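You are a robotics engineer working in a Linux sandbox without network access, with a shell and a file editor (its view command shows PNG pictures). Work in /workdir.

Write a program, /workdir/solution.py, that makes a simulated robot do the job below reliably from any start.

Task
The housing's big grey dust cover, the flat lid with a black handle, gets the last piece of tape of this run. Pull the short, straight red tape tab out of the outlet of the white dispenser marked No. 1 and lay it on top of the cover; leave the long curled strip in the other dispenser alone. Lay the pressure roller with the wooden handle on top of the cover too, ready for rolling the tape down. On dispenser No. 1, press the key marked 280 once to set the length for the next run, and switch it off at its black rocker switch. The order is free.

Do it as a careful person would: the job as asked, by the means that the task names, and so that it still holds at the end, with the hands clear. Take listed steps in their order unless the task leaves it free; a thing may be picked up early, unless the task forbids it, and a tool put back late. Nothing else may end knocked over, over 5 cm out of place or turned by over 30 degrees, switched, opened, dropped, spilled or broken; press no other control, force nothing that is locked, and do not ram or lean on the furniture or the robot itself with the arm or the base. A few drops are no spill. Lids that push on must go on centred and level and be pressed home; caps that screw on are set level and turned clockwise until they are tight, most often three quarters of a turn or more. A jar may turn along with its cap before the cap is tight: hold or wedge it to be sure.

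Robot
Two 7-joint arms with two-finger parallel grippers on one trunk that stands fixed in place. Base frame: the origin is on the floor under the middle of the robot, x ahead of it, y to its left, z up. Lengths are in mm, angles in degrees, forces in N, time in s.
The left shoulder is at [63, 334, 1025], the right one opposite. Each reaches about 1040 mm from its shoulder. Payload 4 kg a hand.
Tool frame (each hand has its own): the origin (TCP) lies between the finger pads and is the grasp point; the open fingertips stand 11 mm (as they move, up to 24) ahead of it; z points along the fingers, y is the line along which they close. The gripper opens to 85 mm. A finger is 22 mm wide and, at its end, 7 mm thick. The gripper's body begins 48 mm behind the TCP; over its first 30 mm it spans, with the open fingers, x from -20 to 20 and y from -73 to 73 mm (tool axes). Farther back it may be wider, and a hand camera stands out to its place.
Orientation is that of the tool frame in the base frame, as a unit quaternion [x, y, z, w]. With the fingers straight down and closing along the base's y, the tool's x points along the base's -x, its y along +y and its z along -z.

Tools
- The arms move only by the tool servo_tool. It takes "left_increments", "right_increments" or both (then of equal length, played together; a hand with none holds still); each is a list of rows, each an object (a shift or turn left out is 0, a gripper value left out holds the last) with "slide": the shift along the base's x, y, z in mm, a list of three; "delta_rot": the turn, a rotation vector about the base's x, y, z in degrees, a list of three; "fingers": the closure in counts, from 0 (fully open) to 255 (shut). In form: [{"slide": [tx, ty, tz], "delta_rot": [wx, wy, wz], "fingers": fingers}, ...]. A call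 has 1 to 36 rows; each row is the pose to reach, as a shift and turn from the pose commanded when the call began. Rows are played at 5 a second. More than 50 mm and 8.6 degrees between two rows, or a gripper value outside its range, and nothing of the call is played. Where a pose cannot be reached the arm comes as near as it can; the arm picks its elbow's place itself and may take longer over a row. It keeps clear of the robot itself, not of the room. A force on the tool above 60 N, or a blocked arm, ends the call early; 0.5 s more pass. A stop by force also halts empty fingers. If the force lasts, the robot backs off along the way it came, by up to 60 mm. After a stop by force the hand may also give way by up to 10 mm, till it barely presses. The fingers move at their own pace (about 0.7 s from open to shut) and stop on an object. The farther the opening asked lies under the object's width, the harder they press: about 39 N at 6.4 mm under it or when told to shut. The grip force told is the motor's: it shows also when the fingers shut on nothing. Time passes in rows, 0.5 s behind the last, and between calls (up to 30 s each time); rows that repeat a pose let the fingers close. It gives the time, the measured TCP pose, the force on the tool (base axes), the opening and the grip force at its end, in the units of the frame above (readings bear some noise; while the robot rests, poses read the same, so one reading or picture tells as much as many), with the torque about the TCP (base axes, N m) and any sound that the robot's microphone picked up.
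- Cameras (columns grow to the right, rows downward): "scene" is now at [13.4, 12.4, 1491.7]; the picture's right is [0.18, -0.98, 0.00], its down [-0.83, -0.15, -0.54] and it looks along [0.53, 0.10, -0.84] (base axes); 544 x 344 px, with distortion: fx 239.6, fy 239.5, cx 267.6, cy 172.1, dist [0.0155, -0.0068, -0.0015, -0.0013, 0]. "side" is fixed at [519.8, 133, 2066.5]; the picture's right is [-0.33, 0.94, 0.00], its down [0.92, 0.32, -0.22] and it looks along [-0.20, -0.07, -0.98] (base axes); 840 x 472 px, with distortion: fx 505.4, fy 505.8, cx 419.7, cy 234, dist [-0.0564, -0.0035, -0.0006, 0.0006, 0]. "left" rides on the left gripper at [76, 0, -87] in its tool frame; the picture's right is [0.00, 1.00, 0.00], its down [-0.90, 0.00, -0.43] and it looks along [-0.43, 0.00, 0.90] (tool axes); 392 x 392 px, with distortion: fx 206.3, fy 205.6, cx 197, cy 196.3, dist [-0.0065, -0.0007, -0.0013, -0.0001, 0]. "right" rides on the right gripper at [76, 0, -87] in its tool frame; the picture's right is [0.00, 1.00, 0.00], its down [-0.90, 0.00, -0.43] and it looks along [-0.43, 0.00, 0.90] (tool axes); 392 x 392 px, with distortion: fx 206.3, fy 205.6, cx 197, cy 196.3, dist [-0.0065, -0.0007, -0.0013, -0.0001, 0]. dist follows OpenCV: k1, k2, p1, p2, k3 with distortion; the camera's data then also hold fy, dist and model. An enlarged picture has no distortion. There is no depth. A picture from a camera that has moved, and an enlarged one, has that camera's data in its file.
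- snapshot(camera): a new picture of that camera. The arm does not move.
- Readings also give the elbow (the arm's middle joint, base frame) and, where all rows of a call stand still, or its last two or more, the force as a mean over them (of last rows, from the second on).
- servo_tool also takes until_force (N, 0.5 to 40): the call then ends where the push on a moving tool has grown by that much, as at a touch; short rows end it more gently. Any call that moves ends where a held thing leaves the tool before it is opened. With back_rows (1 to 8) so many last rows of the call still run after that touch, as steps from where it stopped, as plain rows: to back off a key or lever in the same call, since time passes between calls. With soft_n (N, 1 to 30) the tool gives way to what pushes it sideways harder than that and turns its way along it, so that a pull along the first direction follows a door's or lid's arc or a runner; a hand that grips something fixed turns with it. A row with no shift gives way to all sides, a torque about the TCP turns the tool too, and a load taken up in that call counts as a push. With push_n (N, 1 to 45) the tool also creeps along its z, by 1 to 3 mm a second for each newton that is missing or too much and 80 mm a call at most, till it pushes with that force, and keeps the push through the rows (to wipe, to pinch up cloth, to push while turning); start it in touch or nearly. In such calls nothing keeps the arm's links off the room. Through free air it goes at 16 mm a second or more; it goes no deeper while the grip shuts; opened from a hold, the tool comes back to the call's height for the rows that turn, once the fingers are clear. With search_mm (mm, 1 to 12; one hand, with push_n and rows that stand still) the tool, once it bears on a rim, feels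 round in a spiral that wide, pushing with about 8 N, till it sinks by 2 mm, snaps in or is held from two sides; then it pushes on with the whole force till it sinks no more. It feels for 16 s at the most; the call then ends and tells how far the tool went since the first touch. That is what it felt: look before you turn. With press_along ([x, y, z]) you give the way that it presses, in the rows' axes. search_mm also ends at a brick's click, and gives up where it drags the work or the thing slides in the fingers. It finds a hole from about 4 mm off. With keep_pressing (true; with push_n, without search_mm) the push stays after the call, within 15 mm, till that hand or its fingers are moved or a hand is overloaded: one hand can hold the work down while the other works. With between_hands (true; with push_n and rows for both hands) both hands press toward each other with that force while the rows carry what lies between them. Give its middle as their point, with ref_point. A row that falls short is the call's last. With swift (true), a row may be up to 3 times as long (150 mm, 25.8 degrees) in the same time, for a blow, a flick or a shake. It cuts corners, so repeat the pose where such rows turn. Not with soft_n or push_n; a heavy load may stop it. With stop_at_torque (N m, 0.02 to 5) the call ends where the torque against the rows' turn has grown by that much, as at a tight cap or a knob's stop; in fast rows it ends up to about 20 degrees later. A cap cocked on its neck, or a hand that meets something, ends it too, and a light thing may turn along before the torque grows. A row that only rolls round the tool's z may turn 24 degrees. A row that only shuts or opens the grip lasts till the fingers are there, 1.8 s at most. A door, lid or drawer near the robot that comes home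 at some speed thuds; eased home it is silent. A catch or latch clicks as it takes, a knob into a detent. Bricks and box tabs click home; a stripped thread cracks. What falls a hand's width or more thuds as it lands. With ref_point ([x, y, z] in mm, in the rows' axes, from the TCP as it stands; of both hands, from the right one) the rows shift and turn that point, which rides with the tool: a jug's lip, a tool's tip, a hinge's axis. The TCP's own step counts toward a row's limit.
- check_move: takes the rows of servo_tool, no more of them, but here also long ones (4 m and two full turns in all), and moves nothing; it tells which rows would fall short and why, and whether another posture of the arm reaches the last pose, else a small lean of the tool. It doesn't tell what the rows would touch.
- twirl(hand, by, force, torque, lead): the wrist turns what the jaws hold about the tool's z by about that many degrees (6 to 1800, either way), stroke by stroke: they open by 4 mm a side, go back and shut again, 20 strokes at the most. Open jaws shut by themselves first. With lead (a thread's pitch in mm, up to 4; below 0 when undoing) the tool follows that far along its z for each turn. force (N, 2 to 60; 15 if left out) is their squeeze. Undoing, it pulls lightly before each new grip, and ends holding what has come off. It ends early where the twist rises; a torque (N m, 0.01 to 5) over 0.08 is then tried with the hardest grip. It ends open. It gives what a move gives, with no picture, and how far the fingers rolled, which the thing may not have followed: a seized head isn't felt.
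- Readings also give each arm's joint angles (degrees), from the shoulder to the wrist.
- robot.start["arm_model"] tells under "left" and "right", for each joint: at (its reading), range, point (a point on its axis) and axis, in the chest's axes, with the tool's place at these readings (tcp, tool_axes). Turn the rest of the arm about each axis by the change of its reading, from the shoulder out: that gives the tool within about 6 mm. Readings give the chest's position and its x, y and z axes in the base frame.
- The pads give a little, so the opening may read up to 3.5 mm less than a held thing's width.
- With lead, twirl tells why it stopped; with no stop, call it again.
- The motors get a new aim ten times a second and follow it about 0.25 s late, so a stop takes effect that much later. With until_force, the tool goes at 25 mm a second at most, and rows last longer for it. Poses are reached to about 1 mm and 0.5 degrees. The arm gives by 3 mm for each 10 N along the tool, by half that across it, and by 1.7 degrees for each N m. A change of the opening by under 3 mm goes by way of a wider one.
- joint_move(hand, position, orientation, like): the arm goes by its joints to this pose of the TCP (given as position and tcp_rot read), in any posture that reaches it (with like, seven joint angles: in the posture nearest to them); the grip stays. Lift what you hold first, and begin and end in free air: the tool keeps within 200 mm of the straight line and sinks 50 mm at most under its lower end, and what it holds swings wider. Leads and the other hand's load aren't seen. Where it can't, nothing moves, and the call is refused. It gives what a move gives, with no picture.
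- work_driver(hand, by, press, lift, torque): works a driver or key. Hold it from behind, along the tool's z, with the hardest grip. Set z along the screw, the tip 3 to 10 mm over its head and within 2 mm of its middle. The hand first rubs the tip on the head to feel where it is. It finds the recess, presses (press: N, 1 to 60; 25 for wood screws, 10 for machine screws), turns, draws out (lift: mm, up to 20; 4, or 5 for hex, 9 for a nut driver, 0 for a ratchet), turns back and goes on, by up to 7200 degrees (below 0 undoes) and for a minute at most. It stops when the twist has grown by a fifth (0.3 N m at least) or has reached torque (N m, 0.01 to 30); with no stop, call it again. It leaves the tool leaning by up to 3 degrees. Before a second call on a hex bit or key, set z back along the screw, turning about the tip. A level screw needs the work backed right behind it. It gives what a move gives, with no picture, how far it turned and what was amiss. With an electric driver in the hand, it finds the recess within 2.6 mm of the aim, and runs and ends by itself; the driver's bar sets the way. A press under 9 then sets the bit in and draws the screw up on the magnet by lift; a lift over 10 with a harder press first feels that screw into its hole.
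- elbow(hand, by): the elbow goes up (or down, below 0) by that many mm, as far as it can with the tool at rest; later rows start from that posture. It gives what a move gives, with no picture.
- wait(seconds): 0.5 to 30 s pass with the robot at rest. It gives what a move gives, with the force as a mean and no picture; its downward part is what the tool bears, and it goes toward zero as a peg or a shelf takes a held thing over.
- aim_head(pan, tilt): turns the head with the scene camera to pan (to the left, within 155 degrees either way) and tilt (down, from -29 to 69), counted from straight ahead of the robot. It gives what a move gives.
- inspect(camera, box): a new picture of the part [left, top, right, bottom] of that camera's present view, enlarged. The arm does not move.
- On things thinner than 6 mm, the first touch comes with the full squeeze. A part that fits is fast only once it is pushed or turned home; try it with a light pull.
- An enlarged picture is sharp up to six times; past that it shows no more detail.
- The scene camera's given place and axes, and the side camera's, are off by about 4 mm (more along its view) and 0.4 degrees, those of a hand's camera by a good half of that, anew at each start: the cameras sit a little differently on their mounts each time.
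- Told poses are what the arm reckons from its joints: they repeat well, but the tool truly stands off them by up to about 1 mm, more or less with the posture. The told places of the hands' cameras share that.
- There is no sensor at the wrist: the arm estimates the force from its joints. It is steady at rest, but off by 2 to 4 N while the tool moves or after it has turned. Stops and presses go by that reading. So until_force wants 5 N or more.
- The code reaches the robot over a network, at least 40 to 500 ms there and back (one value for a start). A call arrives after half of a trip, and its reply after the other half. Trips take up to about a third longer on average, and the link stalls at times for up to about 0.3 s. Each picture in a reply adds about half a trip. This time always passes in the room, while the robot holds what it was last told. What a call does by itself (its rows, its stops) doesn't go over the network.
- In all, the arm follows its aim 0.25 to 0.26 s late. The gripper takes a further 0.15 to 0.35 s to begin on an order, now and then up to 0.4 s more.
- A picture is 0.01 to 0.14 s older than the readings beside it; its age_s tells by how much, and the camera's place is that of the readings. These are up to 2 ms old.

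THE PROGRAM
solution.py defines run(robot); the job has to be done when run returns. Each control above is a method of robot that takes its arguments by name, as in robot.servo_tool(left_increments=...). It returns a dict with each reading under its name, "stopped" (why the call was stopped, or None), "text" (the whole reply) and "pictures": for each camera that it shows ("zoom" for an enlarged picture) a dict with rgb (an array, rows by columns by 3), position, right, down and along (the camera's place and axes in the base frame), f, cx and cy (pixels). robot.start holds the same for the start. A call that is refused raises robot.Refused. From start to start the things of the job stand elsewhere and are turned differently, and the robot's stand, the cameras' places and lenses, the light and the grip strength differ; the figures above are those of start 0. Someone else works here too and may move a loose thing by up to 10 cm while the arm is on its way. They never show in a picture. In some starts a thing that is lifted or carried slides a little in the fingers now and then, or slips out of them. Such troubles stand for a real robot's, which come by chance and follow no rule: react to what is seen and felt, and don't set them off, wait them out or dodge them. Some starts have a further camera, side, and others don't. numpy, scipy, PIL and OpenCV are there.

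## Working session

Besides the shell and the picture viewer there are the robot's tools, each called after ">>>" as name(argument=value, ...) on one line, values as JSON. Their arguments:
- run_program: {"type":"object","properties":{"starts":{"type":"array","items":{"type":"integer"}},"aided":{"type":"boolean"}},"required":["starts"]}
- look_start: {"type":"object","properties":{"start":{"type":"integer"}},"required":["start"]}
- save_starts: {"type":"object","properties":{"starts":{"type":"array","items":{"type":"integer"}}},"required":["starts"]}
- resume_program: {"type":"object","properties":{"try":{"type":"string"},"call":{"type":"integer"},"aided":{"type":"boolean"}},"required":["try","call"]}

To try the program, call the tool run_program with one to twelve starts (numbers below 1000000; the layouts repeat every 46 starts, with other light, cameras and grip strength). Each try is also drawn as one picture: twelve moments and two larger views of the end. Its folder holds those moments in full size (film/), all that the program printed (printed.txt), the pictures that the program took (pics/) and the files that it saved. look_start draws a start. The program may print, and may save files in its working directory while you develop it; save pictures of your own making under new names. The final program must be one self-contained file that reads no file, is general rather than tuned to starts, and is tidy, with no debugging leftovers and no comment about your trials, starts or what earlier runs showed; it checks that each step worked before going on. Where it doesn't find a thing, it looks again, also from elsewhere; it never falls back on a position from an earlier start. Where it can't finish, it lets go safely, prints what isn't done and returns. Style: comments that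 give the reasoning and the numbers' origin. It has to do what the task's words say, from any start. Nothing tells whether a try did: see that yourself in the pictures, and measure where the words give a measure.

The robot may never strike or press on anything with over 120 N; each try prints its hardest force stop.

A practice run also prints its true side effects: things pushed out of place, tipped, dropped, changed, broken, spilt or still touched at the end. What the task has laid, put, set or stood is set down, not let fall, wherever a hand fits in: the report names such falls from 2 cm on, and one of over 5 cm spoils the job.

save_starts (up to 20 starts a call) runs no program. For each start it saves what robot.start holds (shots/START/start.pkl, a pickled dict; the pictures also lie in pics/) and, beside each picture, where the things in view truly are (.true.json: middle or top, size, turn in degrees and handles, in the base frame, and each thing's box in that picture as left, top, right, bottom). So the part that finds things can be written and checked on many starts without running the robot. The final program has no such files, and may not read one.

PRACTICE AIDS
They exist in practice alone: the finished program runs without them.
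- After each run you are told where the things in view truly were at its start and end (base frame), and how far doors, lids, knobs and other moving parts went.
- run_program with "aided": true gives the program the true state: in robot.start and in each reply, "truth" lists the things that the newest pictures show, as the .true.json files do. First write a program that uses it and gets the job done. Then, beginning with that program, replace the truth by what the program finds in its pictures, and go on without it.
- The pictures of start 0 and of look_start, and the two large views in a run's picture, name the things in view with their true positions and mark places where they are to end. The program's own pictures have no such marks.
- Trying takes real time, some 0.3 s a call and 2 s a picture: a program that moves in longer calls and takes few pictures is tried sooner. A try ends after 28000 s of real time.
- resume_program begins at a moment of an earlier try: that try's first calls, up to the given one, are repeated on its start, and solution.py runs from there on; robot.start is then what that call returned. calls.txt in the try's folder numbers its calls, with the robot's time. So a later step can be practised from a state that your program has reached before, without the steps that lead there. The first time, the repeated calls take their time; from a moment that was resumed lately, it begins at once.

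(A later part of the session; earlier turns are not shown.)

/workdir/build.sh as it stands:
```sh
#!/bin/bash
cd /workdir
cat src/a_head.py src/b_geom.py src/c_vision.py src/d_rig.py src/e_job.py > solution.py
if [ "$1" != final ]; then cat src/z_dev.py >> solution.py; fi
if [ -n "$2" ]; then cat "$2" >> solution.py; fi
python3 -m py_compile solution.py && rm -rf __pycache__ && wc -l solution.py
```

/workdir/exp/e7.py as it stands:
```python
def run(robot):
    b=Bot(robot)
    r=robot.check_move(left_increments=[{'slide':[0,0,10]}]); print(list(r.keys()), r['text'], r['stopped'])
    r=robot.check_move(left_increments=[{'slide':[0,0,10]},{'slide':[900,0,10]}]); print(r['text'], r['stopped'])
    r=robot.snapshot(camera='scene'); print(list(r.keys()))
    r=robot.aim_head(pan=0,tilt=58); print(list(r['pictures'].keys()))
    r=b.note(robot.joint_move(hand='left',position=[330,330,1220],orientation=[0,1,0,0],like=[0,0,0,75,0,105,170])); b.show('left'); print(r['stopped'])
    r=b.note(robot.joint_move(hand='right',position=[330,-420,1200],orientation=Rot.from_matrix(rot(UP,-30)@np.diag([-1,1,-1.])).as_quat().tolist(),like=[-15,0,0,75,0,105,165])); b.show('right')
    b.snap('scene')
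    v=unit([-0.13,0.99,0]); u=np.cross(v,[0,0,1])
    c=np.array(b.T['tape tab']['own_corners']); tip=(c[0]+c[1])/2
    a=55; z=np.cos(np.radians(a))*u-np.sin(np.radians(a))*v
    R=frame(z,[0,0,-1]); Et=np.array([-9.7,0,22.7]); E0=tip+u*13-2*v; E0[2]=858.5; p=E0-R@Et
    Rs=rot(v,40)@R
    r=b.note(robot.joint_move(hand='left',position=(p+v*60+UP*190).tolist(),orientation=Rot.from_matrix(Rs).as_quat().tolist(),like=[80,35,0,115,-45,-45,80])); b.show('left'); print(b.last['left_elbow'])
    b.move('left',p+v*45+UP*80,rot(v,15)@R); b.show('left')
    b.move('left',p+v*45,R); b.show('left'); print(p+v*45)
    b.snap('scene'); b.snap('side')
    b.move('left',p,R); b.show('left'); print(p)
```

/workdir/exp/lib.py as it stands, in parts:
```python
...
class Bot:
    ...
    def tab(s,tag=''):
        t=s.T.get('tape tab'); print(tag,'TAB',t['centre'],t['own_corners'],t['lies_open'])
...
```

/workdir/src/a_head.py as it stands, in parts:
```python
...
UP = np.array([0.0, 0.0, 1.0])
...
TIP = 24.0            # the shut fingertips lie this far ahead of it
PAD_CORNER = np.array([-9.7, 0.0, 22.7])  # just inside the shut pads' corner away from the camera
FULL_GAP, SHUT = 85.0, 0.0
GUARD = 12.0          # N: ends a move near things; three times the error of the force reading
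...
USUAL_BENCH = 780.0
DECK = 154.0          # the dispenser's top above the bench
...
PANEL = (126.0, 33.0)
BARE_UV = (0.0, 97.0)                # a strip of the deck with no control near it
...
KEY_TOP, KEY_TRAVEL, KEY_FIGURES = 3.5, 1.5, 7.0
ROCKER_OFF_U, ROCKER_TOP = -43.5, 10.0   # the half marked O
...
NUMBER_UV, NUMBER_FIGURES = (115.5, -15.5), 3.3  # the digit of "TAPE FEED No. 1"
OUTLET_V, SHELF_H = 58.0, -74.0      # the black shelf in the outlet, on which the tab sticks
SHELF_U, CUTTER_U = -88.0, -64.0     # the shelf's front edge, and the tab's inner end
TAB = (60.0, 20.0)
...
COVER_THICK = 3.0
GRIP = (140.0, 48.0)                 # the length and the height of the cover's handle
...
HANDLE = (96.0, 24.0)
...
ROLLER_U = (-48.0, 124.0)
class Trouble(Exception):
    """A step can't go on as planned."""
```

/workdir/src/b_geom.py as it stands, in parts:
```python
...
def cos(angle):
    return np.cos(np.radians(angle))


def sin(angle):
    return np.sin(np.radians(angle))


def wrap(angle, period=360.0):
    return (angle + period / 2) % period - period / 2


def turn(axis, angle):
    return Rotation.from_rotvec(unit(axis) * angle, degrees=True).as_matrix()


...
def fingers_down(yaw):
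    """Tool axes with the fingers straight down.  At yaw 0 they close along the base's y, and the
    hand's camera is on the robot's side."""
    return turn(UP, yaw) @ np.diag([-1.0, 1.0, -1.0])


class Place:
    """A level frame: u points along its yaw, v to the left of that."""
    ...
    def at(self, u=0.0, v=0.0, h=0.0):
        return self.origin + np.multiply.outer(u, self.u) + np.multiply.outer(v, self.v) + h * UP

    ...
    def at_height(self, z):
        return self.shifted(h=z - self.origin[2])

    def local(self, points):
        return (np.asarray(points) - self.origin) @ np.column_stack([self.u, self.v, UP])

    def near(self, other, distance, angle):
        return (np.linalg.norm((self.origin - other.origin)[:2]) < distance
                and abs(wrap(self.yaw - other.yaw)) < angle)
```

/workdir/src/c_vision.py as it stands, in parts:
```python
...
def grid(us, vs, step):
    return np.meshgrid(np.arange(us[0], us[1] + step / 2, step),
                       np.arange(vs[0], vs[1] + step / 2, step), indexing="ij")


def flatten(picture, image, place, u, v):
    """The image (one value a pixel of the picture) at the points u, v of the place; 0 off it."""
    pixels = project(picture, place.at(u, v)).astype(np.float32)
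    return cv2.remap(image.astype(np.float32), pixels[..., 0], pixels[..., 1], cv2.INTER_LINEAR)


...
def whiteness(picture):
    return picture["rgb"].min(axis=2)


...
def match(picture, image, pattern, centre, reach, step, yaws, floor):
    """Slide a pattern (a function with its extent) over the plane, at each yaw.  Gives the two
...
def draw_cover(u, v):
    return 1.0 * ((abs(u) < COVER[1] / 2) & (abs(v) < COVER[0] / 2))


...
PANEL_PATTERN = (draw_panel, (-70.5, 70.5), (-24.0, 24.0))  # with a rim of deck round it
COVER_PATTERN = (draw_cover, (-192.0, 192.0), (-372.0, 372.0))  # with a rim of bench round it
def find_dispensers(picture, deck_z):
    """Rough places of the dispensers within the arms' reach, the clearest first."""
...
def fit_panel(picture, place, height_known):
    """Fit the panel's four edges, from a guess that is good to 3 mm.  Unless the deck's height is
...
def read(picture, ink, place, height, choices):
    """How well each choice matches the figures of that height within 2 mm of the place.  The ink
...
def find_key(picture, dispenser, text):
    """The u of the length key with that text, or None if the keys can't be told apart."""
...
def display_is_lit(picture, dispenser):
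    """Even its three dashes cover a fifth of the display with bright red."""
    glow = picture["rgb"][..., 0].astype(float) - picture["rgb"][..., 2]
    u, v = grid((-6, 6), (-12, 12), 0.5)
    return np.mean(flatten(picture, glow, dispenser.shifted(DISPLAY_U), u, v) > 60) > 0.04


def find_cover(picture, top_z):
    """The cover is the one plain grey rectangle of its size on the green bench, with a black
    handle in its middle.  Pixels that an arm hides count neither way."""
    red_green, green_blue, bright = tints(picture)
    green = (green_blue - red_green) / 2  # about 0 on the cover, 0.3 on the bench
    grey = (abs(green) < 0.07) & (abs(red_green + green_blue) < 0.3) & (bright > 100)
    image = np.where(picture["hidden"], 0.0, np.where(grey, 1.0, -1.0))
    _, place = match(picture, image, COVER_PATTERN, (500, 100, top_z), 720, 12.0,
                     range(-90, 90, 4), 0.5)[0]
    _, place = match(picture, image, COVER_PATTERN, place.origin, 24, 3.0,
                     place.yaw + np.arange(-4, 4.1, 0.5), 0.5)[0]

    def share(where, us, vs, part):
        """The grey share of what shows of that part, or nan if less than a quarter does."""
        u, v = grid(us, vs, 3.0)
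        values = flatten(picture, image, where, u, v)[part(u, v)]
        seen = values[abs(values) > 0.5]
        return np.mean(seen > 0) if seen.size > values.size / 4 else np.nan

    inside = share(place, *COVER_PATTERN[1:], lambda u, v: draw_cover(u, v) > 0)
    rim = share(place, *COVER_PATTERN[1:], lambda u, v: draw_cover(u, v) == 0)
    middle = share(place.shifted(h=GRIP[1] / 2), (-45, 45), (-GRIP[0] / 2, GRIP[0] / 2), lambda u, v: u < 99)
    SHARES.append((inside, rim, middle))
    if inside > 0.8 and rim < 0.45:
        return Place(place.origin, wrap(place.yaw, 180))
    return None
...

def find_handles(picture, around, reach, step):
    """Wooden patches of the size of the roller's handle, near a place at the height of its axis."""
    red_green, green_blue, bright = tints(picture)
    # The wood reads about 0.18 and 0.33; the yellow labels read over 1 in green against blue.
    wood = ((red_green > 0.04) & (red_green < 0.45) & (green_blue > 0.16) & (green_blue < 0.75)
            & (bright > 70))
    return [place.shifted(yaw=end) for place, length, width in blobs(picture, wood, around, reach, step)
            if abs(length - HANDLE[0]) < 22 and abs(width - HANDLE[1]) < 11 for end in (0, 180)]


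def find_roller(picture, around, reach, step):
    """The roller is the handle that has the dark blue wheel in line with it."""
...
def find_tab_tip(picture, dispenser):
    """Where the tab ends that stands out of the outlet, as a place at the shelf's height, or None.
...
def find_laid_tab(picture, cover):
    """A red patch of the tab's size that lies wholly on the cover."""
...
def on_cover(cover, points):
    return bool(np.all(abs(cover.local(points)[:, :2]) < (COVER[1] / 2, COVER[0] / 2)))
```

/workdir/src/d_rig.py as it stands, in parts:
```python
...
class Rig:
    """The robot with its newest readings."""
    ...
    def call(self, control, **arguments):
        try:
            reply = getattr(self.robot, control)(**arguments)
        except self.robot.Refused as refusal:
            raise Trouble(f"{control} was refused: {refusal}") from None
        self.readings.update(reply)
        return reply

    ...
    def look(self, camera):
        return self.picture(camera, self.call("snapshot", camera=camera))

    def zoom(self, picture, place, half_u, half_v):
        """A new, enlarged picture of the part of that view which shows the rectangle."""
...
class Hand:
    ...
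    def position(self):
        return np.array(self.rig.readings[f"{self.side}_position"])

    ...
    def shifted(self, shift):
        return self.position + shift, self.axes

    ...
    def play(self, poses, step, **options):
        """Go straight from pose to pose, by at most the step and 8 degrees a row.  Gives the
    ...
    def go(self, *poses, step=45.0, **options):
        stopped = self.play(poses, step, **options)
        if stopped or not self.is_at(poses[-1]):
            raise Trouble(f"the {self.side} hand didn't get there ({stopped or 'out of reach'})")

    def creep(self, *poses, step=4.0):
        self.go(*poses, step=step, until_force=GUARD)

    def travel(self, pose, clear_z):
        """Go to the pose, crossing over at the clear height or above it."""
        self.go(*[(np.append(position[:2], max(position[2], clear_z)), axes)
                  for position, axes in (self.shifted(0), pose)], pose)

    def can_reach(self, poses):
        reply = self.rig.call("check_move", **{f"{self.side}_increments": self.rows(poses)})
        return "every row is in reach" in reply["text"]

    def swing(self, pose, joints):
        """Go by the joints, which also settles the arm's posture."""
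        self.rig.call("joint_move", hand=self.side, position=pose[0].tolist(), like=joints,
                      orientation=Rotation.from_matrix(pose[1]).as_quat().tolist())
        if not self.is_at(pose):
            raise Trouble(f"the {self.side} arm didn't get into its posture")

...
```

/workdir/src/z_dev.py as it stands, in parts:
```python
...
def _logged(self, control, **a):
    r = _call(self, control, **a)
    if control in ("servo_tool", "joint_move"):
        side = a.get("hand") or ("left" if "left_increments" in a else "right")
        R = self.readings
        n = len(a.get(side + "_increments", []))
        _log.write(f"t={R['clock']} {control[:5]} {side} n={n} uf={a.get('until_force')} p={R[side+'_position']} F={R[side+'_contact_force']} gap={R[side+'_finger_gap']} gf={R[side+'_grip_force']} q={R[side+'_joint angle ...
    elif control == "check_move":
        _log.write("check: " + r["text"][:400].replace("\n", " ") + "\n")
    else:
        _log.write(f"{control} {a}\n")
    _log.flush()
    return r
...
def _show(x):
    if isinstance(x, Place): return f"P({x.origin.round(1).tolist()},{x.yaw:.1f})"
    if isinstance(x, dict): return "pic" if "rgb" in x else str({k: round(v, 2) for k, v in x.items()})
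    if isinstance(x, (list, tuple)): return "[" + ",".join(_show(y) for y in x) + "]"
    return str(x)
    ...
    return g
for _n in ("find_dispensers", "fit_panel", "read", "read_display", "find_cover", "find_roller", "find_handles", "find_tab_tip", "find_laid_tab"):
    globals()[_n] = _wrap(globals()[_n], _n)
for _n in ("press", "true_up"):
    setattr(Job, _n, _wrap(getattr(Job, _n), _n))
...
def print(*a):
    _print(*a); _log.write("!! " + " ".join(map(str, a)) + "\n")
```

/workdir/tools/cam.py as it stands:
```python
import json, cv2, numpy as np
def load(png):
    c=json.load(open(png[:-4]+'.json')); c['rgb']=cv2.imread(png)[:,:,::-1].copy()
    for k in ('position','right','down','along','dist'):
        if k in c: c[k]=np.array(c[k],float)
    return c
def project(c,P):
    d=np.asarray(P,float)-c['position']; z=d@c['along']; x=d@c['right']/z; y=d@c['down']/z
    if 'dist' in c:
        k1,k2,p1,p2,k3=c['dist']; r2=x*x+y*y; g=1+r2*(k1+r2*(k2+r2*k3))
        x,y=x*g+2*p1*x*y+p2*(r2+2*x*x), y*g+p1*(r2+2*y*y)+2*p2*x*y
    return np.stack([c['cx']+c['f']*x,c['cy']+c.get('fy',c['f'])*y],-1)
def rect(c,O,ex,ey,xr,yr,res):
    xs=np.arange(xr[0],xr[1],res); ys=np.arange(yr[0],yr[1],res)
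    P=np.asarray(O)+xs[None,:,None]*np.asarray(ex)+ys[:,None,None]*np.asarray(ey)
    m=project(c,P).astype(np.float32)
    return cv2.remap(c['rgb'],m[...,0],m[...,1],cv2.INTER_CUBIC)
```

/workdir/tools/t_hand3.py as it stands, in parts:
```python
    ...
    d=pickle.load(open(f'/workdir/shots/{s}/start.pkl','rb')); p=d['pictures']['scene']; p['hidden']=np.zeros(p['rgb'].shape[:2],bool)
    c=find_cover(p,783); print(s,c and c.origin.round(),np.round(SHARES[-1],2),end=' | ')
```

```bash
cd /workdir && python3 - <<'EOF'
s=open('src/c_vision.py').read()
old=s[s.index("\n    def share(where"):s.index('def find_handles')]
new='''    u, v = grid(*COVER_PATTERN[1:], 3.0)
    plan, inside = flatten(picture, image, place, u, v), draw_cover(u, v) > 0
    sheet, rim = plan[inside & (abs(plan) > 0.5)], plan[~inside & (abs(plan) > 0.5)]
    if sheet.size < inside.sum() / 4 or np.mean(sheet > 0) < 0.8 or np.sum(rim > 0) > 0.45 * rim.size:
        return None
    grip = place.shifted(h=GRIP[1] / 2), *grid((-40, 40), (-GRIP[0] / 2, GRIP[0] / 2), 3.0)
    shade = flatten(picture, bright, *grip)
    if flatten(picture, ~picture["hidden"], *grip).all() and np.mean(shade < 0.7 * np.median(shade)) < 0.02:
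        return None
    return Place(place.origin, wrap(place.yaw, 180))


'''
s=s.replace(old,new)
open('src/c_vision.py','w').write(s)
EOF
cat > src/e_job.py <<'EOF'
# ------------------------------------------------------------------------------------- the job

ATTEMPTS = 4
HEAD_VIEWS = ((0, 56), (30, 54), (-30, 54), (0, 40))  # pan and tilt
CLEARANCE = 270.0      # TCP over the bench in transit: the tips pass 60 over the tallest tape roll
VIEW_HEIGHT = 210.0    # the right camera over the deck, which keeps that hand at the clearance
PRESS_FORCE = 8.0      # N: a key or the rocker needs about 3, and the reading may be off by 4

ROLLER_GAP = 44.0      # 10 to spare on each side of the handle, and still narrow beside the dispenser
ROLLER_GRASP_U = 18.0  # on the handle, but towards the heavier head
ROLLER_LIFT = 28.0     # well over the cover's edge, and no real fall if the roller slips
ROLLER_SITE = (-10.0, -230.0)  # on the cover: between its handle and its nearer end

# The tab is pinched flat, one pad above and one below.  There is no room for the arm straight in
# front of the outlet, so the fingers come in askew, from the left, and pinch with a corner.
TAB_SKEWS = (55, 50, 60, 45, 65)
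TAB_GAP = 35.0
TAB_BITE = 13.0        # of the tab's tip in the pads: a firm hold with little glue on the lower one
TAPE_FELT = 0.4        # the shut fingers read 0 when empty and about 1.1 on the tape
TAB_POSTURE = [80, 35, 0, 115, -45, -45, 80]  # the elbow up, clear of the bench and the pole
TAB_SITE = (-55.0, -115.0)  # on the cover, beside its lettering: where the tab's far end comes down
# A straight pull shears the glue on the shelf and drags the whole dispenser along, so the tab is
# peeled: its tip swings up round the shelf's edge and follows the line of parting inwards.  These
# are (u, height, pitch) of the pinch.
PEEL = ((0.3, 3.4, 9), (1.1, 6.8, 18), (2.5, 10.2, 27), (4.5, 13.6, 36), (7, 17, 45),
        (14, 34, 45), (9, 50, 45), (-15, 70, 45))
# The hanging end is set on the cover and the pinch swings down round it, glue side first, with
# more slack the more of it lies flat.  These are (slope, share of the free length, pitch).
LAY = ((66, 1.0, 60), (55, 0.97, 65), (40, 0.95, 70), (25, 0.93, 75), (15, 0.915, 80), (8, 0.91, 80))


class Pinch:
    """The left hand's poses for a tab that is pinched at that place and with that skew."""

    def __init__(self, place, skew):
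        self.place, self.skew = place, skew

    def pose(self, u, h, pitch, place=None):
        """The pads' corner at u, h, the tape along u, and its free end dipped by the pitch."""
        place = place or self.place
        along = cos(self.skew) * place.u - sin(self.skew) * place.v
        axes = turn(place.v, pitch) @ np.column_stack([np.cross(-UP, along), -UP, along])
        return place.at(u, 0, h) - axes @ PAD_CORNER, axes

    def stage(self):
        """High over the outlet, where the arm can take its posture in free air."""
        return self.pose(10, 220, 45)

    def way_in(self):
        """Down past the tab's tip with 9 mm to spare, from where it slides between the pads."""
        return [self.pose(-TAB_BITE - 9, h, pitch) for h, pitch in ((130, 20), (50, 0), (0, 0))]

    def way_out(self):
        return [self.pose(*knot) for knot in PEEL]

    def way_over(self, cover):
        """Over the deck to the cover, on a bow that keeps the wrist away from the shoulder."""
        start, end = self.pose(0, 170, 60), self.pose(-20, 120, 60, cover.shifted(*TAB_SITE))
        return [start, (np.append((start[0] + end[0])[:2] / 2 + (120, 0), start[0][2]), end[1]), end]

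    def way_down(self, cover):
        free = TAB[0] - TAB_BITE + 1
        return [self.pose(-free * share * cos(slope), free * share * sin(slope), pitch,
                          cover.shifted(*TAB_SITE)) for slope, share, pitch in LAY]


class Job:
    def __init__(self, robot):
        self.rig = Rig(robot)
        self.left, self.right = self.rig.left, self.rig.right
        self.bench, self.bench_felt = USUAL_BENCH, False
        self.dispenser = None
        self.roller_set_down = self.tab_let_go = False
        self.pinch = None  # set while the left hand holds the peeled tab

    # ---- Looking about.

    @property
    def clear_z(self):
        return self.bench + CLEARANCE

    def park(self):
        self.right.park(self.clear_z)
        self.left.park(self.clear_z)

    def views(self):
        """Pictures of the bench for as long as they are wanted: from the head, turned this way
        and that, and then from each hand, held high over its half."""
        self.park()
        for pan, tilt in HEAD_VIEWS:
            self.rig.call("aim_head", pan=pan, tilt=tilt)
            yield self.rig.look("scene")
        for hand, y in ((self.left, 230), (self.right, -200)):
            hand.travel((np.array([510, y, hand.rest[0][2]]), hand.rest[1]), self.clear_z)
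            yield self.rig.look(hand.side)
            self.park()

    def search(self, name, find):
        for picture in self.views():
            place = find(picture)
            if place:
                return place
        raise Trouble(f"{name} is nowhere to be seen")

    def search_cover(self):
        return self.search("the cover", lambda picture: find_cover(picture, self.bench + COVER_THICK))

    def search_roller(self):
        ahead = Place((500, 100, self.bench + HANDLE[1] / 2), 0)
        return self.search("the roller", lambda picture: find_roller(picture, ahead, 750, 2.5))

    def moved_cover(self, cover):
        """The cover's new place if it has been moved while the hand was on its way, else None."""
        self.rig.call("aim_head", pan=HEAD_VIEWS[1][0], tilt=HEAD_VIEWS[1][1])
        seen = find_cover(self.rig.look("scene"), cover.origin[2])
        return seen if seen and not seen.near(cover, 20, 5) else None

    # ---- Finding dispenser No. 1.

    def measure(self, guess):
        """A dispenser's place, seen with the right camera from where it is, with the picture and
        an enlarged one of the panel."""
        picture = self.rig.look("right")
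        score, place = max((match(picture, whiteness(picture), PANEL_PATTERN, guess.at(h=h), 45, 1.5,
                                  guess.yaw + np.arange(-12, 13, 2), 20)[0]
                            for h in ([0] if self.bench_felt else range(-24, 25, 8))),
                           key=lambda item: item[0])
        if score < 0.65:
            raise Trouble("the dispenser isn't where it was")
        close = self.rig.zoom(picture, place, PANEL[0] / 2 + 12, PANEL[1] / 2 + 8)
        return fit_panel(close, place, self.bench_felt), picture, close

    def sight(self, guess, u=0.0, v=0.0, yaw=-90.0):
        """The same from straight over that point of it."""
        axes = fingers_down(guess.yaw + yaw)
        self.right.travel((guess.at(u, v, VIEW_HEIGHT) - axes @ self.right.eye, axes), self.clear_z)
        return self.measure(guess)

    def find_number_one(self):
        """Read the dispensers' labels, from the left on, till one says No. 1."""
        for view in self.views():
            for rough in sorted(find_dispensers(view, self.bench + DECK), key=lambda p: -p.origin[1]):
                try:
                    place, picture, _ = self.sight(rough)
                except Trouble:
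                    continue
                digit = place.shifted(*NUMBER_UV)
                label = self.rig.zoom(picture, digit, 15, 15)
                scores = read(label, 255 - whiteness(label), digit, NUMBER_FIGURES, ("1", "2"))
                if scores["1"] > max(scores["2"], 0.55):
                    return place
            self.park()
        raise Trouble("dispenser No. 1 is nowhere to be seen")

    def true_up(self):
        """The right camera sits some 3 mm off its told place.  Sights with the hand turned half
        round err opposite ways, so the truth lies midway; the deck's height is felt."""
        hand, sights = self.right, []
        for yaw in (-270, -90):
            hand.go((hand.position, fingers_down(self.dispenser.yaw - 180)))  # the way the wrist turns
            sights.append(self.sight(self.dispenser, yaw=yaw)[0])
        turned, seen = sights
        if not turned.near(seen, 16, 3):
            raise Trouble("the dispenser has been moved")
        self.dispenser = Place((seen.origin + turned.origin) / 2, seen.yaw)
        hand.eye_error += hand.axes.T @ (seen.origin - self.dispenser.origin)
        deck_z, _ = self.press(*BARE_UV, 0.0)
        if deck_z is None or abs(deck_z - self.dispenser.origin[2]) > 7:
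            raise Trouble("the deck wasn't felt where it was seen")
        hand.eye_error += hand.axes.T @ UP * (self.dispenser.origin[2] - deck_z)
        self.dispenser = self.dispenser.at_height(deck_z)
        self.bench, self.bench_felt = deck_z - DECK, True

    def sight_number_one(self, u=0.0, v=0.0):
        """A fresh look at No. 1, which is searched for first unless its place is known."""
        self.dispenser = self.dispenser or self.find_number_one()
        try:
            if not self.bench_felt:
                self.true_up()
            self.dispenser, picture, close = self.sight(self.dispenser, u, v)
        except Trouble:
            self.dispenser = None
            raise
        return picture, close

    # ---- The controls.

    def press(self, u, v, top):
        """Press straight down on the deck with the shut fingers and let go in the same call, so
        that a key isn't held or made to chatter.  The fingers close along u: their 14 mm fit
        between the neighbouring keys.  Gives the height at which the tips met the force (or None)
        and whether something clicked."""
        hand, axes = self.right, fingers_down(self.dispenser.yaw - 90)
        hand.grip(SHUT)
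        hand.travel((self.dispenser.at(u, v, top + TIP + 45), axes), self.clear_z)
        if v == 0 and not self.measure(self.dispenser)[0].near(self.dispenser, 3.5, 2):
            raise Trouble("the dispenser has been moved")
        hand.creep((self.dispenser.at(u, v, top + TIP + 10), axes))
        depth = 26  # 10 of air, 7 of doubt about the height, and the give of the key and the arm
        rows = [{"slide": [0, 0, -row]} for row in range(1, depth + 1)] + [{"slide": [0, 0, 0]}]
        reply = self.rig.call("servo_tool", right_increments=rows, until_force=PRESS_FORCE, back_rows=1)
        touch_z = hand.position[2] - depth - TIP if "a touch in row" in reply["text"] else None
        return touch_z, "click" in str(reply.get("heard"))

    def set_length(self):
        """The display doesn't answer the key.  Its click tells that it took, and so does a touch
        at the end of its travel; only without either is it safe to press again."""
        for u, v in ((0, 0), (-40, 25), (40, -25)):  # from elsewhere, a gleam lies elsewhere
            _, close = self.sight_number_one(u, v)
            key_u = find_key(close, self.dispenser, "280")
            if key_u is not None:
                break
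        else:
            raise Trouble("the keys can't be read")
        touch_z, clicked = self.press(key_u, 0, KEY_TOP)
        bottom = self.dispenser.at(h=KEY_TOP - KEY_TRAVEL)[2]
        if not (clicked or touch_z is not None and touch_z < bottom + KEY_TRAVEL / 2):
            raise Trouble("the key didn't go down")

    def is_on(self):
        _, close = self.sight_number_one()
        return display_is_lit(close, self.dispenser)

    def switch_off(self):
        if self.is_on():
            self.press(ROCKER_OFF_U, 0, ROCKER_TOP)
            if self.is_on():
                raise Trouble("the display is still lit")

    # ---- The roller.

    @property
    def holds_roller(self):
        return abs(self.left.gap - HANDLE[1]) < 6

    @staticmethod
    def roller_pose(roller, height):
        """The fingers straddle the handle, their tips 4 mm over the bench at height 0.  Of the two
        yaws that do so, the left wrist can reach the one between -30 and 150."""
        return (roller.at(ROLLER_GRASP_U, 0, TIP + 4 - HANDLE[1] / 2 + height),
                fingers_down(wrap(roller.yaw - 60, 180) + 60))

    def pick_roller(self, roller):
        hand = self.left
        hand.grip(ROLLER_GAP)
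        for _ in range(ATTEMPTS):
            hand.travel(self.roller_pose(roller, 190), self.clear_z)
            roller = find_roller(self.rig.look("left"), roller, 220, 1.0)
            if not roller:
                raise Trouble("the roller isn't where it was")
            hand.go(self.roller_pose(roller, 190))
            hand.creep(self.roller_pose(roller, 50), step=5)
            # From here the gripper may hide the wheel, but the handle tells if it still lies there.
            if any(handle.near(roller, 12, 8)
                   for handle in find_handles(self.rig.look("left"), roller, 100, 1.0)):
                hand.creep(self.roller_pose(roller, 0))
                hand.grip(SHUT)
                if not self.holds_roller:
                    raise Trouble("the fingers missed the roller's handle")
                return roller
        raise Trouble("the roller doesn't stay where it is")

    def set_down(self):
        """Lower the roller till it bears, and let go.  If it hangs askew, one end meets the force
        early: then the hand goes on down and levels it.  Tells whether it was held to the last."""
        hand, level = self.left, self.bench + COVER_THICK + TIP + 4
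        for _ in range(3):
            hand.play([hand.shifted((level - 6 - hand.position[2]) * UP)], 2.0, until_force=6)
            if hand.position[2] < level + 5:
                break
        held = self.holds_roller
        hand.grip(ROLLER_GAP)
        return held

    def move_roller(self):
        hand, cover = self.left, self.search_cover()
        roller = self.pick_roller(self.search_roller())
        middle = hand.axes.T @ (roller.at(np.mean(ROLLER_U)) - hand.position)
        hand.creep(hand.shifted(ROLLER_LIFT * UP))
        while cover:
            axes = fingers_down(cover.yaw + 25)  # keeps the last joint off its limit over the cover
            end = np.append((cover.at(*ROLLER_SITE) - axes @ middle)[:2], hand.position[2])
            # Mostly sideways at first, and unturned, to get clear of what stands behind the roller.
            u, v, _ = cover.local(end) - cover.local(hand.position)
            hand.go(hand.shifted(u / 4 * cover.u + v / 2 * cover.v), (end, axes), step=20)
            cover = self.moved_cover(cover)
        if not self.set_down():
            raise Trouble("the roller has slipped")

    def roller_is_laid(self):
        return on_cover(self.search_cover(), self.search_roller().at(np.array(ROLLER_U)))

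    def lay_roller(self):
        if not (self.roller_set_down and self.roller_is_laid()):
            self.roller_set_down = False
            self.move_roller()
            self.roller_set_down = True
            if not self.roller_is_laid():
                raise Trouble("the roller doesn't lie on the cover")

    # ---- The tab.

    def sight_tab(self):
        """The place at which to pinch the tab, or None.  From over the deck's front edge the right
        camera sees both the panel and the outlet."""
        picture, _ = self.sight_number_one(-65, 30)
        outlet = self.dispenser.shifted(SHELF_U - TAB[0] / 2, OUTLET_V, SHELF_H)
        tip = find_tab_tip(self.rig.zoom(picture, outlet, 45, 45), self.dispenser)
        # The tip droops a little, and the pads reach less far to the right of their corner.
        return tip and tip.shifted(TAB_BITE, -2, -1.5)

    def pull_tab(self, cover):
        hand, place = self.left, self.sight_tab()
        if not place:
            raise Trouble("no short, straight tab stands out of the outlet")
        self.park()
        hand.grip(TAB_GAP)
        hand.swing(Pinch(place, TAB_SKEWS[0]).stage(), TAB_POSTURE)
        for pinch in (Pinch(place, skew) for skew in TAB_SKEWS):
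            if hand.can_reach([*pinch.way_in(), pinch.pose(0, 0, 0), *pinch.way_out(),
                               *pinch.way_over(cover), *pinch.way_down(cover)]):
                break
        else:
            raise Trouble("the tab is out of reach")
        high, *low = pinch.way_in()
        hand.go(high, step=25)
        hand.creep(*low, step=5)
        try:
            pinch.place = self.sight_tab()
            if not (pinch.place and pinch.place.near(place, 6, 4)):
                raise Trouble("the tab has been moved")
            hand.creep(pinch.pose(0, 0, 0))
            hand.grip(SHUT)
            if hand.gap < TAPE_FELT:
                raise Trouble("the fingers missed the tab")
            hand.creep(*pinch.way_out(), step=2.5)
            if hand.gap < TAPE_FELT:
                raise Trouble("the tab didn't come away in the fingers")
        except Trouble:
            hand.grip(TAB_GAP)
            hand.play([hand.shifted(-25 * place.u)], 4.0)
            raise
        self.pinch = pinch
        self.right.park(self.clear_z)

    def put_tab(self, cover):
        hand = self.left
        hand.go(*self.pinch.way_over(cover), step=25)
        cover = self.moved_cover(cover) or cover
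        first, *rest = self.pinch.way_down(cover)
        hand.go((first[0] + 50 * UP, first[1]), step=25)
        hand.creep(first)
        hand.play(rest, 3.0, until_force=GUARD)
        # The lower pad sticks to the glue: opened by degrees, it peels off without lifting the tab.
        for gap in (10, 20, 30, 45):
            hand.grip(gap)
        hand.play([hand.shifted(-15 * cover.u), hand.shifted(-15 * cover.u + 60 * UP)], 4.0)
        hand.grip(SHUT)
        if hand.gap >= TAPE_FELT:
            raise Trouble("the tab has stayed on the fingers")
        self.pinch, self.tab_let_go = None, True

    def lay_tab(self):
        if not self.tab_let_go:
            cover = self.search_cover()
            if self.pinch and self.left.gap >= TAPE_FELT:
                self.left.swing(self.pinch.stage(), TAB_POSTURE)
            else:
                self.pull_tab(cover)
            self.put_tab(cover)
        cover = self.search_cover()
        site = cover.shifted(TAB_SITE[0] - TAB[0] / 2, TAB_SITE[1])
        self.search("the tab on the cover",
                    lambda picture: find_laid_tab(self.rig.zoom(picture, site, 120, 120), cover))

    # ---- The whole.

    def withdraw(self):
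        """Set down the roller if it is held, and take both hands out of the way."""
        try:
            if self.holds_roller:
                self.set_down()
            self.park()
        except Trouble as trouble:
            print(f"While withdrawing: {trouble}.")

    def attempt(self, name, step):
        for _ in range(ATTEMPTS):
            try:
                step()
                return True
            except Trouble as trouble:
                print(f"While trying to {name}: {trouble}.")
                self.withdraw()
        return False


def run(robot):
    job = Job(robot)
    # The key only works while the dispenser is on.  The roller is checked once more at the end,
    # since the hand with the tab passes close to it.
    steps = [("press the key 280", job.set_length),
             ("switch the dispenser off", job.switch_off),
             ("lay the roller on the cover", job.lay_roller),
             ("lay the tab on the cover", job.lay_tab),
             ("lay the roller on the cover", job.lay_roller)]
    done = {name: job.attempt(name, step) for name, step in steps}
    job.withdraw()
    missing = [name for name in done if not done[name]]
    print(f"Not done: {'; '.join(missing)}." if missing else "All done.")
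EOF
sed -i 's/"read_display", /"find_key", "display_is_lit", /; s/("press", "true_up")/("press", "true_up", "moved_cover")/' src/z_dev.py
python3 - <<'EOF'
s=open('/workdir/src/z_dev.py').read()
s=s.replace("{R.get('sound','') if 'sound' in r else ''}","{r.get('heard','')}")
s=s.replace("    if isinstance(x, Place)","    if isinstance(x, float): return f'{x:.1f}'\n    if isinstance(x, Place)")
open('/workdir/src/z_dev.py','w').write(s)
EOF
./build.sh; sed -i 's/,np.round(SHARES\[-1\],2)//' tools/t_hand3.py; python3 tools/t_hand3.py | tail -1
```

```text
982 solution.py
0 [563. 363. 783.] | 1 [579. 397. 783.] | 2 [522. 425. 783.] | 3 [534. 362. 783.] | 4 [551. 387. 783.] | 5 [525. 413. 783.] | 6 [485. 385. 783.] | 7 [553. 341. 783.] | 8 [533. 386. 783.] | 9 [572. 352. 783.] | 10 [599. 394. 783.] | 11 [535. 344. 783.] | 12 [592. 460. 783.] | 13 [571. 404. 783.] | 14 [623. 351. 783.] | 15 [618. 338. 783.] | 16 [478. 339. 783.] | 17 [572. 347. 783.] | 18 [593. 433. 783.] | 19 [613. 345. 783.] | 
```

>>> run_program(starts=[2,14,16,9])

```text
start 2: the program ran to its end; ended at 200 s after 113 calls; force stops 0; side effects: none; picture: runs/014_start2/film.png
truly, at the start (base frame, mm): tape tab middle [311.0, -209.0, 859.0], its own corners [[280.0, -203.0, 856.0], [283.0, -223.0, 856.0], [342.0, -215.0, 860.0], [339.0, -195.0, 860.0]], 100% lying open; dust cover middle [518.0, 412.0, 806.0], turned 92.0 degrees; pressure roller middle [432.0, -55.0, 793.0], turned 0.0 degrees; first dispenser short length key middle [425.0, -252.0, 936.0], slid to -0.0 (shut 0.0, open 2.0); first dispenser power switch middle [362.0, -261.0, 939.0], turned to 7.0 degrees (shut -7.0, open 7.0); first dispenser roller knob middle [358.0, -203.0, 946.0], turned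 to 70.0 degrees (shut -70.0, open 70.0); first dispenser tab length key middle [406.0, -255.0, 936.0], slid to -0.0 (shut 0.0, open 2.0); first dispenser feed key middle [387.0, -257.0, 936.0], slid to -0.0 (shut 0.0, open 2.0); first dispenser long length key middle [444.0, -250.0, 936.0], slid to -0.0 (shut 0.0, open 2.0); first dispenser mode switch middle [498.0, -243.0, 939.0], turned to -7.0 degrees (shut -7.0, open 7.0); second dispenser roller knob middle [376.0, -343.0, 946.0], turned to 70.0 degrees (shut -70.0, open 70.0); first dispenser reel hub middle [515.0, -188.0, 910.0], turned to 0.0 degrees (shut 0.0, open 360.0); second dispenser tab length key middle [424.0, -395.0, 936.0], slid to -0.0 (shut 0.0, open 2.0); second dispenser feed key middle [405.0, -397.0, 936.0], slid to -0.0 (shut 0.0, open 2.0); second dispenser short length key middle [443.0, -392.0, 936.0], slid to -0.0 (shut 0.0, open 2.0); second dispenser power switch middle [380.0, -401.0, 939.0], turned to 7.0 degrees (shut -7.0, open 7.0)
truly, at the end (base frame, mm): tape tab middle [439.0, 308.0, 784.0], its own corners [[409.0, 317.0, 784.0], [409.0, 297.0, 784.0], [469.0, 298.0, 784.0], [468.0, 318.0, 784.0]], 100% lying open; dust cover middle [518.0, 412.0, 806.0], turned 92.0 degrees; pressure roller middle [514.0, 188.0, 796.0], turned 25.0 degrees; first dispenser short length key middle [425.0, -252.0, 936.0], slid to -0.0 (shut 0.0, open 2.0); first dispenser power switch middle [362.0, -261.0, 939.0], turned to -7.0 degrees (shut -7.0, open 7.0); second dispenser power switch middle [380.0, -401.0, 939.0], turned to 7.0 degrees (shut -7.0, open 7.0); second dispenser roller knob middle [376.0, -343.0, 946.0], turned to 70.0 degrees (shut -70.0, open 70.0); second dispenser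 feed key middle [405.0, -397.0, 936.0], slid to -0.0 (shut 0.0, open 2.0); second dispenser tab length key middle [424.0, -395.0, 936.0], slid to -0.0 (shut 0.0, open 2.0); second dispenser short length key middle [443.0, -392.0, 936.0], slid to -0.0 (shut 0.0, open 2.0); second dispenser long length key middle [462.0, -390.0, 936.0], slid to -0.0 (shut 0.0, open 2.0); first dispenser feed key middle [387.0, -257.0, 936.0], slid to -0.0 (shut 0.0, open 2.0); first dispenser tab length key middle [406.0, -255.0, 936.0], slid to -0.0 (shut 0.0, open 2.0); second dispenser mode switch middle [516.0, -383.0, 939.0], turned to -7.0 degrees (shut -7.0, open 7.0); first dispenser long length key middle [444.0, -250.0, 936.0], slid to -0.0 (shut 0.0, open 2.0); first dispenser roller knob middle [358.0, -203.0, 946.0], turned to 70.0 degrees (shut -70.0, open 70.0)
truly, parts that move: first dispenser short length key slides from 0 (shut) to 2 (open) mm: -0 at the start, -0 to -0 on the way, -0 at the end; first dispenser power switch turns from -7 (shut) to 7 (open) degrees: 7 at the start, -7 to 7 on the way, -7 at the end; first dispenser roller knob turns from -70 (shut) to 70 (open) degrees: 70 at the start, 70 to 70 on the way, 70 at the end; first dispenser tab length key slides from 0 (shut) to 2 (open) mm: -0 at the start, -0 to -0 on the way, -0 at the end; first dispenser feed key slides from 0 (shut) to 2 (open) mm: -0 at the start, -0 to -0 on the way, -0 at the end; first dispenser long length key slides from 0 (shut) to 2 (open) mm: -0 at the start, -0 to -0 on the way, -0 at the end; first dispenser mode switch turns from -7 (shut) to 7 (open) degrees: -7 at the start, -7 to -7 on the way, -7 at the end; second dispenser roller knob turns from -70 (shut) to 70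 (open) degrees: 70 at the start, 70 to 70 on the way, 70 at the end
All done.

start 14: the program ran to its end; ended at 203 s after 120 calls; force stops 0; side effects: disp a strip is still touched; picture: runs/014_start14/film.png
truly, at the start (base frame, mm): tape tab middle [411.0, -209.0, 859.0], its own corners [[380.0, -203.0, 856.0], [383.0, -223.0, 856.0], [442.0, -215.0, 860.0], [439.0, -195.0, 860.0]], 100% lying open; dust cover middle [620.0, 350.0, 806.0], turned -90.0 degrees; pressure roller middle [500.0, -59.0, 789.0], turned 178.0 degrees; first dispenser short length key middle [525.0, -252.0, 936.0], slid to -0.0 (shut 0.0, open 2.0); first dispenser power switch middle [462.0, -261.0, 939.0], turned to 7.0 degrees (shut -7.0, open 7.0); first dispenser roller knob middle [458.0, -203.0, 946.0], turned to 70.0 degrees (shut -70.0, open 70.0); first dispenser feed key middle [487.0, -257.0, 936.0], slid to -0.0 (shut 0.0, open 2.0); second dispenser roller knob middle [476.0, -343.0, 946.0], turned to 70.0 degrees (shut -70.0, open 70.0); first dispenser tab length key middle [506.0, -255.0, 936.0], slid to -0.0 (shut 0.0, open 2.0); first dispenser long length key middle [544.0, -250.0, 936.0], slid to -0.0 (shut 0.0, open 2.0); second dispenser power switch middle [480.0, -401.0, 939.0], turned to 7.0 degrees (shut -7.0, open 7.0); second dispenser feed key middle [505.0, -397.0, 936.0], slid to -0.0 (shut 0.0, open 2.0); first dispenser mode switch middle [598.0, -243.0, 939.0], turned to -7.0 degrees (shut -7.0, open 7.0); second dispenser tab length key middle [524.0, -395.0, 936.0], slid to -0.0 (shut 0.0, open 2.0); second dispenser short length key middle [543.0, -392.0, 936.0], slid to -0.0 (shut 0.0, open 2.0); second dispenser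 long length key middle [562.0, -390.0, 936.0], slid to -0.0 (shut 0.0, open 2.0)
truly, at the end (base frame, mm): tape tab middle [333.0, 348.0, 1191.0], its own corners [[336.0, 333.0, 1215.0], [326.0, 327.0, 1199.0], [324.0, 366.0, 1168.0], [326.0, 377.0, 1185.0]], 45% lying open; dust cover middle [620.0, 350.0, 806.0], turned -90.0 degrees; pressure roller middle [616.0, 97.0, 796.0], turned -156.0 degrees; first dispenser short length key middle [525.0, -252.0, 936.0], slid to -0.0 (shut 0.0, open 2.0); first dispenser power switch middle [462.0, -261.0, 939.0], turned to -7.0 degrees (shut -7.0, open 7.0); second dispenser power switch middle [480.0, -401.0, 939.0], turned to 7.0 degrees (shut -7.0, open 7.0); second dispenser roller knob middle [476.0, -343.0, 946.0], turned to 70.0 degrees (shut -70.0, open 70.0); second dispenser feed key middle [505.0, -397.0, 936.0], slid to -0.0 (shut 0.0, open 2.0); second dispenser tab length key middle [524.0, -395.0, 936.0], slid to -0.0 (shut 0.0, open 2.0); second dispenser short length key middle [543.0, -392.0, 936.0], slid to -0.0 (shut 0.0, open 2.0); first dispenser feed key middle [487.0, -257.0, 936.0], slid to -0.0 (shut 0.0, open 2.0); second dispenser long length key middle [562.0, -390.0, 936.0], slid to -0.0 (shut 0.0, open 2.0); first dispenser roller knob middle [458.0, -203.0, 946.0], turned to 70.0 degrees (shut -70.0, open 70.0); first dispenser tab length key middle [506.0, -255.0, 936.0], slid to -0.0 (shut 0.0, open 2.0); first dispenser long length key middle [544.0, -250.0, 936.0], slid to -0.0 (shut 0.0, open 2.0); second dispenser mode switch middle [616.0, -383.0, 939.0], turned to -7.0 degrees (shut -7.0, open 7.0)
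truly, parts that move: first dispenser short length key slides from 0 (shut) to 2 (open) mm: -0 at the start, -0 to -0 on the way, -0 at the end; first dispenser power switch turns from -7 (shut) to 7 (open) degrees: 7 at the start, -7 to 7 on the way, -7 at the end; first dispenser roller knob turns from -70 (shut) to 70 (open) degrees: 70 at the start, 70 to 70 on the way, 70 at the end; first dispenser feed key slides from 0 (shut) to 2 (open) mm: -0 at the start, -0 to -0 on the way, -0 at the end; second dispenser roller knob turns from -70 (shut) to 70 (open) degrees: 70 at the start, 70 to 70 on the way, 70 at the end; first dispenser tab length key slides from 0 (shut) to 2 (open) mm: -0 at the start, -0 to -0 on the way, -0 at the end; first dispenser long length key slides from 0 (shut) to 2 (open) mm: -0 at the start, -0 to -0 on the way, -0 at the end; second dispenser power switch turns from -7 (shut) to 7 (open) degrees: 7 at the start, 7 to 7 on the way, 7 at the end
While trying to lay the tab on the cover: the tab has stayed on the fingers.
While trying to lay the tab on the cover: joint_move was refused: it found no way there; nothing moved.
While trying to lay the tab on the cover: joint_move was refused: it found no way there; nothing moved.
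While trying to lay the tab on the cover: joint_move was refused: it found no way there; nothing moved.
Not done: lay the tab on the cover.

start 16: the program ran to its end; ended at 210 s after 119 calls; force stops 0; side effects: none; picture: runs/014_start16/film.png
truly, at the start (base frame, mm): tape tab middle [311.0, -259.0, 859.0], its own corners [[280.0, -253.0, 856.0], [283.0, -273.0, 856.0], [342.0, -265.0, 860.0], [339.0, -245.0, 860.0]], 100% lying open; dust cover middle [480.0, 341.0, 805.0], turned -83.0 degrees; pressure roller middle [395.0, -110.0, 789.0], turned -166.0 degrees; first dispenser short length key middle [425.0, -302.0, 936.0], slid to -0.0 (shut 0.0, open 2.0); first dispenser power switch middle [362.0, -311.0, 939.0], turned to 7.0 degrees (shut -7.0, open 7.0); first dispenser roller knob middle [358.0, -253.0, 946.0], turned to 70.0 degrees (shut -70.0, open 70.0); first dispenser tab length key middle [406.0, -305.0, 936.0], slid to -0.0 (shut 0.0, open 2.0); first dispenser feed key middle [387.0, -307.0, 936.0], slid to -0.0 (shut 0.0, open 2.0); first dispenser long length key middle [444.0, -300.0, 936.0], slid to -0.0 (shut 0.0, open 2.0); first dispenser mode switch middle [498.0, -293.0, 939.0], turned to -7.0 degrees (shut -7.0, open 7.0); second dispenser roller knob middle [376.0, -393.0, 946.0], turned to 70.0 degrees (shut -70.0, open 70.0); first dispenser reel hub middle [515.0, -238.0, 910.0], turned to 0.0 degrees (shut 0.0, open 360.0); second dispenser tab length key middle [424.0, -445.0, 936.0], slid to -0.0 (shut 0.0, open 2.0); second dispenser short length key middle [443.0, -442.0, 936.0], slid to -0.0 (shut 0.0, open 2.0); second dispenser feed key middle [405.0, -447.0, 936.0], slid to -0.0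 (shut 0.0, open 2.0); second dispenser power switch middle [380.0, -451.0, 939.0], turned to 7.0 degrees (shut -7.0, open 7.0)
truly, at the end (base frame, mm): tape tab middle [400.0, 220.0, 783.0], its own corners [[369.0, 224.0, 783.0], [373.0, 204.0, 783.0], [431.0, 217.0, 783.0], [427.0, 236.0, 783.0]], 100% lying open; dust cover middle [480.0, 341.0, 805.0], turned -83.0 degrees; pressure roller middle [500.0, 74.0, 796.0], turned -148.0 degrees; first dispenser short length key middle [425.0, -302.0, 936.0], slid to -0.0 (shut 0.0, open 2.0); first dispenser power switch middle [362.0, -311.0, 939.0], turned to -7.0 degrees (shut -7.0, open 7.0); second dispenser roller knob middle [376.0, -393.0, 946.0], turned to 70.0 degrees (shut -70.0, open 70.0); second dispenser power switch middle [380.0, -451.0, 939.0], turned to 7.0 degrees (shut -7.0, open 7.0); second dispenser feed key middle [405.0, -447.0, 936.0], slid to -0.0 (shut 0.0, open 2.0); second dispenser tab length key middle [424.0, -445.0, 936.0], slid to -0.0 (shut 0.0, open 2.0); second dispenser short length key middle [443.0, -442.0, 936.0], slid to -0.0 (shut 0.0, open 2.0); first dispenser feed key middle [387.0, -307.0, 936.0], slid to -0.0 (shut 0.0, open 2.0); second dispenser long length key middle [462.0, -440.0, 936.0], slid to -0.0 (shut 0.0, open 2.0); first dispenser tab length key middle [406.0, -305.0, 936.0], slid to -0.0 (shut 0.0, open 2.0); first dispenser roller knob middle [358.0, -253.0, 946.0], turned to 70.0 degrees (shut -70.0, open 70.0); first dispenser long length key middle [444.0, -300.0, 936.0], slid to -0.0 (shut 0.0, open 2.0); second dispenser mode switch middle [516.0, -433.0, 939.0], turned to -7.0 degrees (shut -7.0, open 7.0)
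truly, parts that move: first dispenser short length key slides from 0 (shut) to 2 (open) mm: -0 at the start, -0 to -0 on the way, -0 at the end; first dispenser power switch turns from -7 (shut) to 7 (open) degrees: 7 at the start, -7 to 7 on the way, -7 at the end; first dispenser roller knob turns from -70 (shut) to 70 (open) degrees: 70 at the start, 70 to 70 on the way, 70 at the end; first dispenser tab length key slides from 0 (shut) to 2 (open) mm: -0 at the start, -0 to -0 on the way, -0 at the end; first dispenser feed key slides from 0 (shut) to 2 (open) mm: -0 at the start, -0 to -0 on the way, -0 at the end; first dispenser long length key slides from 0 (shut) to 2 (open) mm: -0 at the start, -0 to -0 on the way, -0 at the end; first dispenser mode switch turns from -7 (shut) to 7 (open) degrees: -7 at the start, -7 to -7 on the way, -7 at the end; second dispenser roller knob turns from -70 (shut) to 70 (open) degrees: 70 at the start, 70 to 70 on the way, 70 at the end
All done.

start 9: the program ran to its end; ended at 226 s after 116 calls; force stops 0; side effects: none; picture: runs/014_start9/film.png
truly, at the start (base frame, mm): tape tab middle [361.0, -209.0, 859.0], its own corners [[330.0, -203.0, 856.0], [333.0, -223.0, 856.0], [392.0, -215.0, 860.0], [389.0, -195.0, 860.0]], 100% lying open; dust cover middle [570.0, 350.0, 806.0], turned -90.0 degrees; pressure roller middle [473.0, -64.0, 793.0], turned -1.0 degrees; first dispenser short length key middle [475.0, -252.0, 936.0], slid to -0.0 (shut 0.0, open 2.0); first dispenser power switch middle [412.0, -261.0, 939.0], turned to 7.0 degrees (shut -7.0, open 7.0); first dispenser roller knob middle [408.0, -203.0, 946.0], turned to 70.0 degrees (shut -70.0, open 70.0); first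 dispenser feed key middle [437.0, -257.0, 936.0], slid to -0.0 (shut 0.0, open 2.0); first dispenser tab length key middle [456.0, -255.0, 936.0], slid to -0.0 (shut 0.0, open 2.0); second dispenser roller knob middle [426.0, -343.0, 946.0], turned to 70.0 degrees (shut -70.0, open 70.0); first dispenser long length key middle [494.0, -250.0, 936.0], slid to -0.0 (shut 0.0, open 2.0); second dispenser power switch middle [430.0, -401.0, 939.0], turned to 7.0 degrees (shut -7.0, open 7.0); first dispenser mode switch middle [548.0, -243.0, 939.0], turned to -7.0 degrees (shut -7.0, open 7.0); second dispenser feed key middle [455.0, -397.0, 936.0], slid to -0.0 (shut 0.0, open 2.0); second dispenser tab length key middle [474.0, -395.0, 936.0], slid to -0.0 (shut 0.0, open 2.0); second dispenser short length key middle [493.0, -392.0, 936.0], slid to -0.0 (shut 0.0, open 2.0); second dispenser long length key middle [512.0, -390.0, 936.0], slid to -0.0 (shut 0.0, open 2.0)
truly, at the end (base frame, mm): tape tab middle [483.0, 240.0, 783.0], its own corners [[453.0, 248.0, 783.0], [454.0, 229.0, 783.0], [513.0, 231.0, 783.0], [512.0, 251.0, 783.0]], 100% lying open; dust cover middle [570.0, 350.0, 806.0], turned -90.0 degrees; pressure roller middle [554.0, 83.0, 796.0], turned 25.0 degrees; first dispenser short length key middle [475.0, -252.0, 936.0], slid to -0.0 (shut 0.0, open 2.0); first dispenser power switch middle [412.0, -261.0, 939.0], turned to -7.0 degrees (shut -7.0, open 7.0); second dispenser power switch middle [430.0, -401.0, 939.0], turned to 7.0 degrees (shut -7.0, open 7.0); second dispenser roller knob middle [426.0, -343.0, 946.0], turned to 70.0 degrees (shut -70.0, open 70.0); second dispenser feed key middle [455.0, -397.0, 936.0], slid to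 -0.0 (shut 0.0, open 2.0); second dispenser tab length key middle [474.0, -395.0, 936.0], slid to -0.0 (shut 0.0, open 2.0); second dispenser short length key middle [493.0, -392.0, 936.0], slid to -0.0 (shut 0.0, open 2.0); second dispenser long length key middle [512.0, -390.0, 936.0], slid to -0.0 (shut 0.0, open 2.0); first dispenser feed key middle [437.0, -257.0, 936.0], slid to -0.0 (shut 0.0, open 2.0); first dispenser tab length key middle [456.0, -255.0, 936.0], slid to -0.0 (shut 0.0, open 2.0); first dispenser roller knob middle [408.0, -203.0, 946.0], turned to 70.0 degrees (shut -70.0, open 70.0); second dispenser mode switch middle [566.0, -383.0, 939.0], turned to -7.0 degrees (shut -7.0, open 7.0); first dispenser long length key middle [494.0, -250.0, 936.0], slid to -0.0 (shut 0.0, open 2.0)
truly, parts that move: first dispenser short length key slides from 0 (shut) to 2 (open) mm: -0 at the start, -0 to -0 on the way, -0 at the end; first dispenser power switch turns from -7 (shut) to 7 (open) degrees: 7 at the start, -7 to 7 on the way, -7 at the end; first dispenser roller knob turns from -70 (shut) to 70 (open) degrees: 70 at the start, 70 to 70 on the way, 70 at the end; first dispenser feed key slides from 0 (shut) to 2 (open) mm: -0 at the start, -0 to -0 on the way, -0 at the end; first dispenser tab length key slides from 0 (shut) to 2 (open) mm: -0 at the start, -0 to -0 on the way, -0 at the end; second dispenser roller knob turns from -70 (shut) to 70 (open) degrees: 70 at the start, 70 to 70 on the way, 70 at the end; first dispenser long length key slides from 0 (shut) to 2 (open) mm: -0 at the start, -0 to -0 on the way, -0 at the end; second dispenser power switch turns from -7 (shut) to 7 (open) degrees: 7 at the start, 7 to 7 on the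 way, 7 at the end
All done.
```

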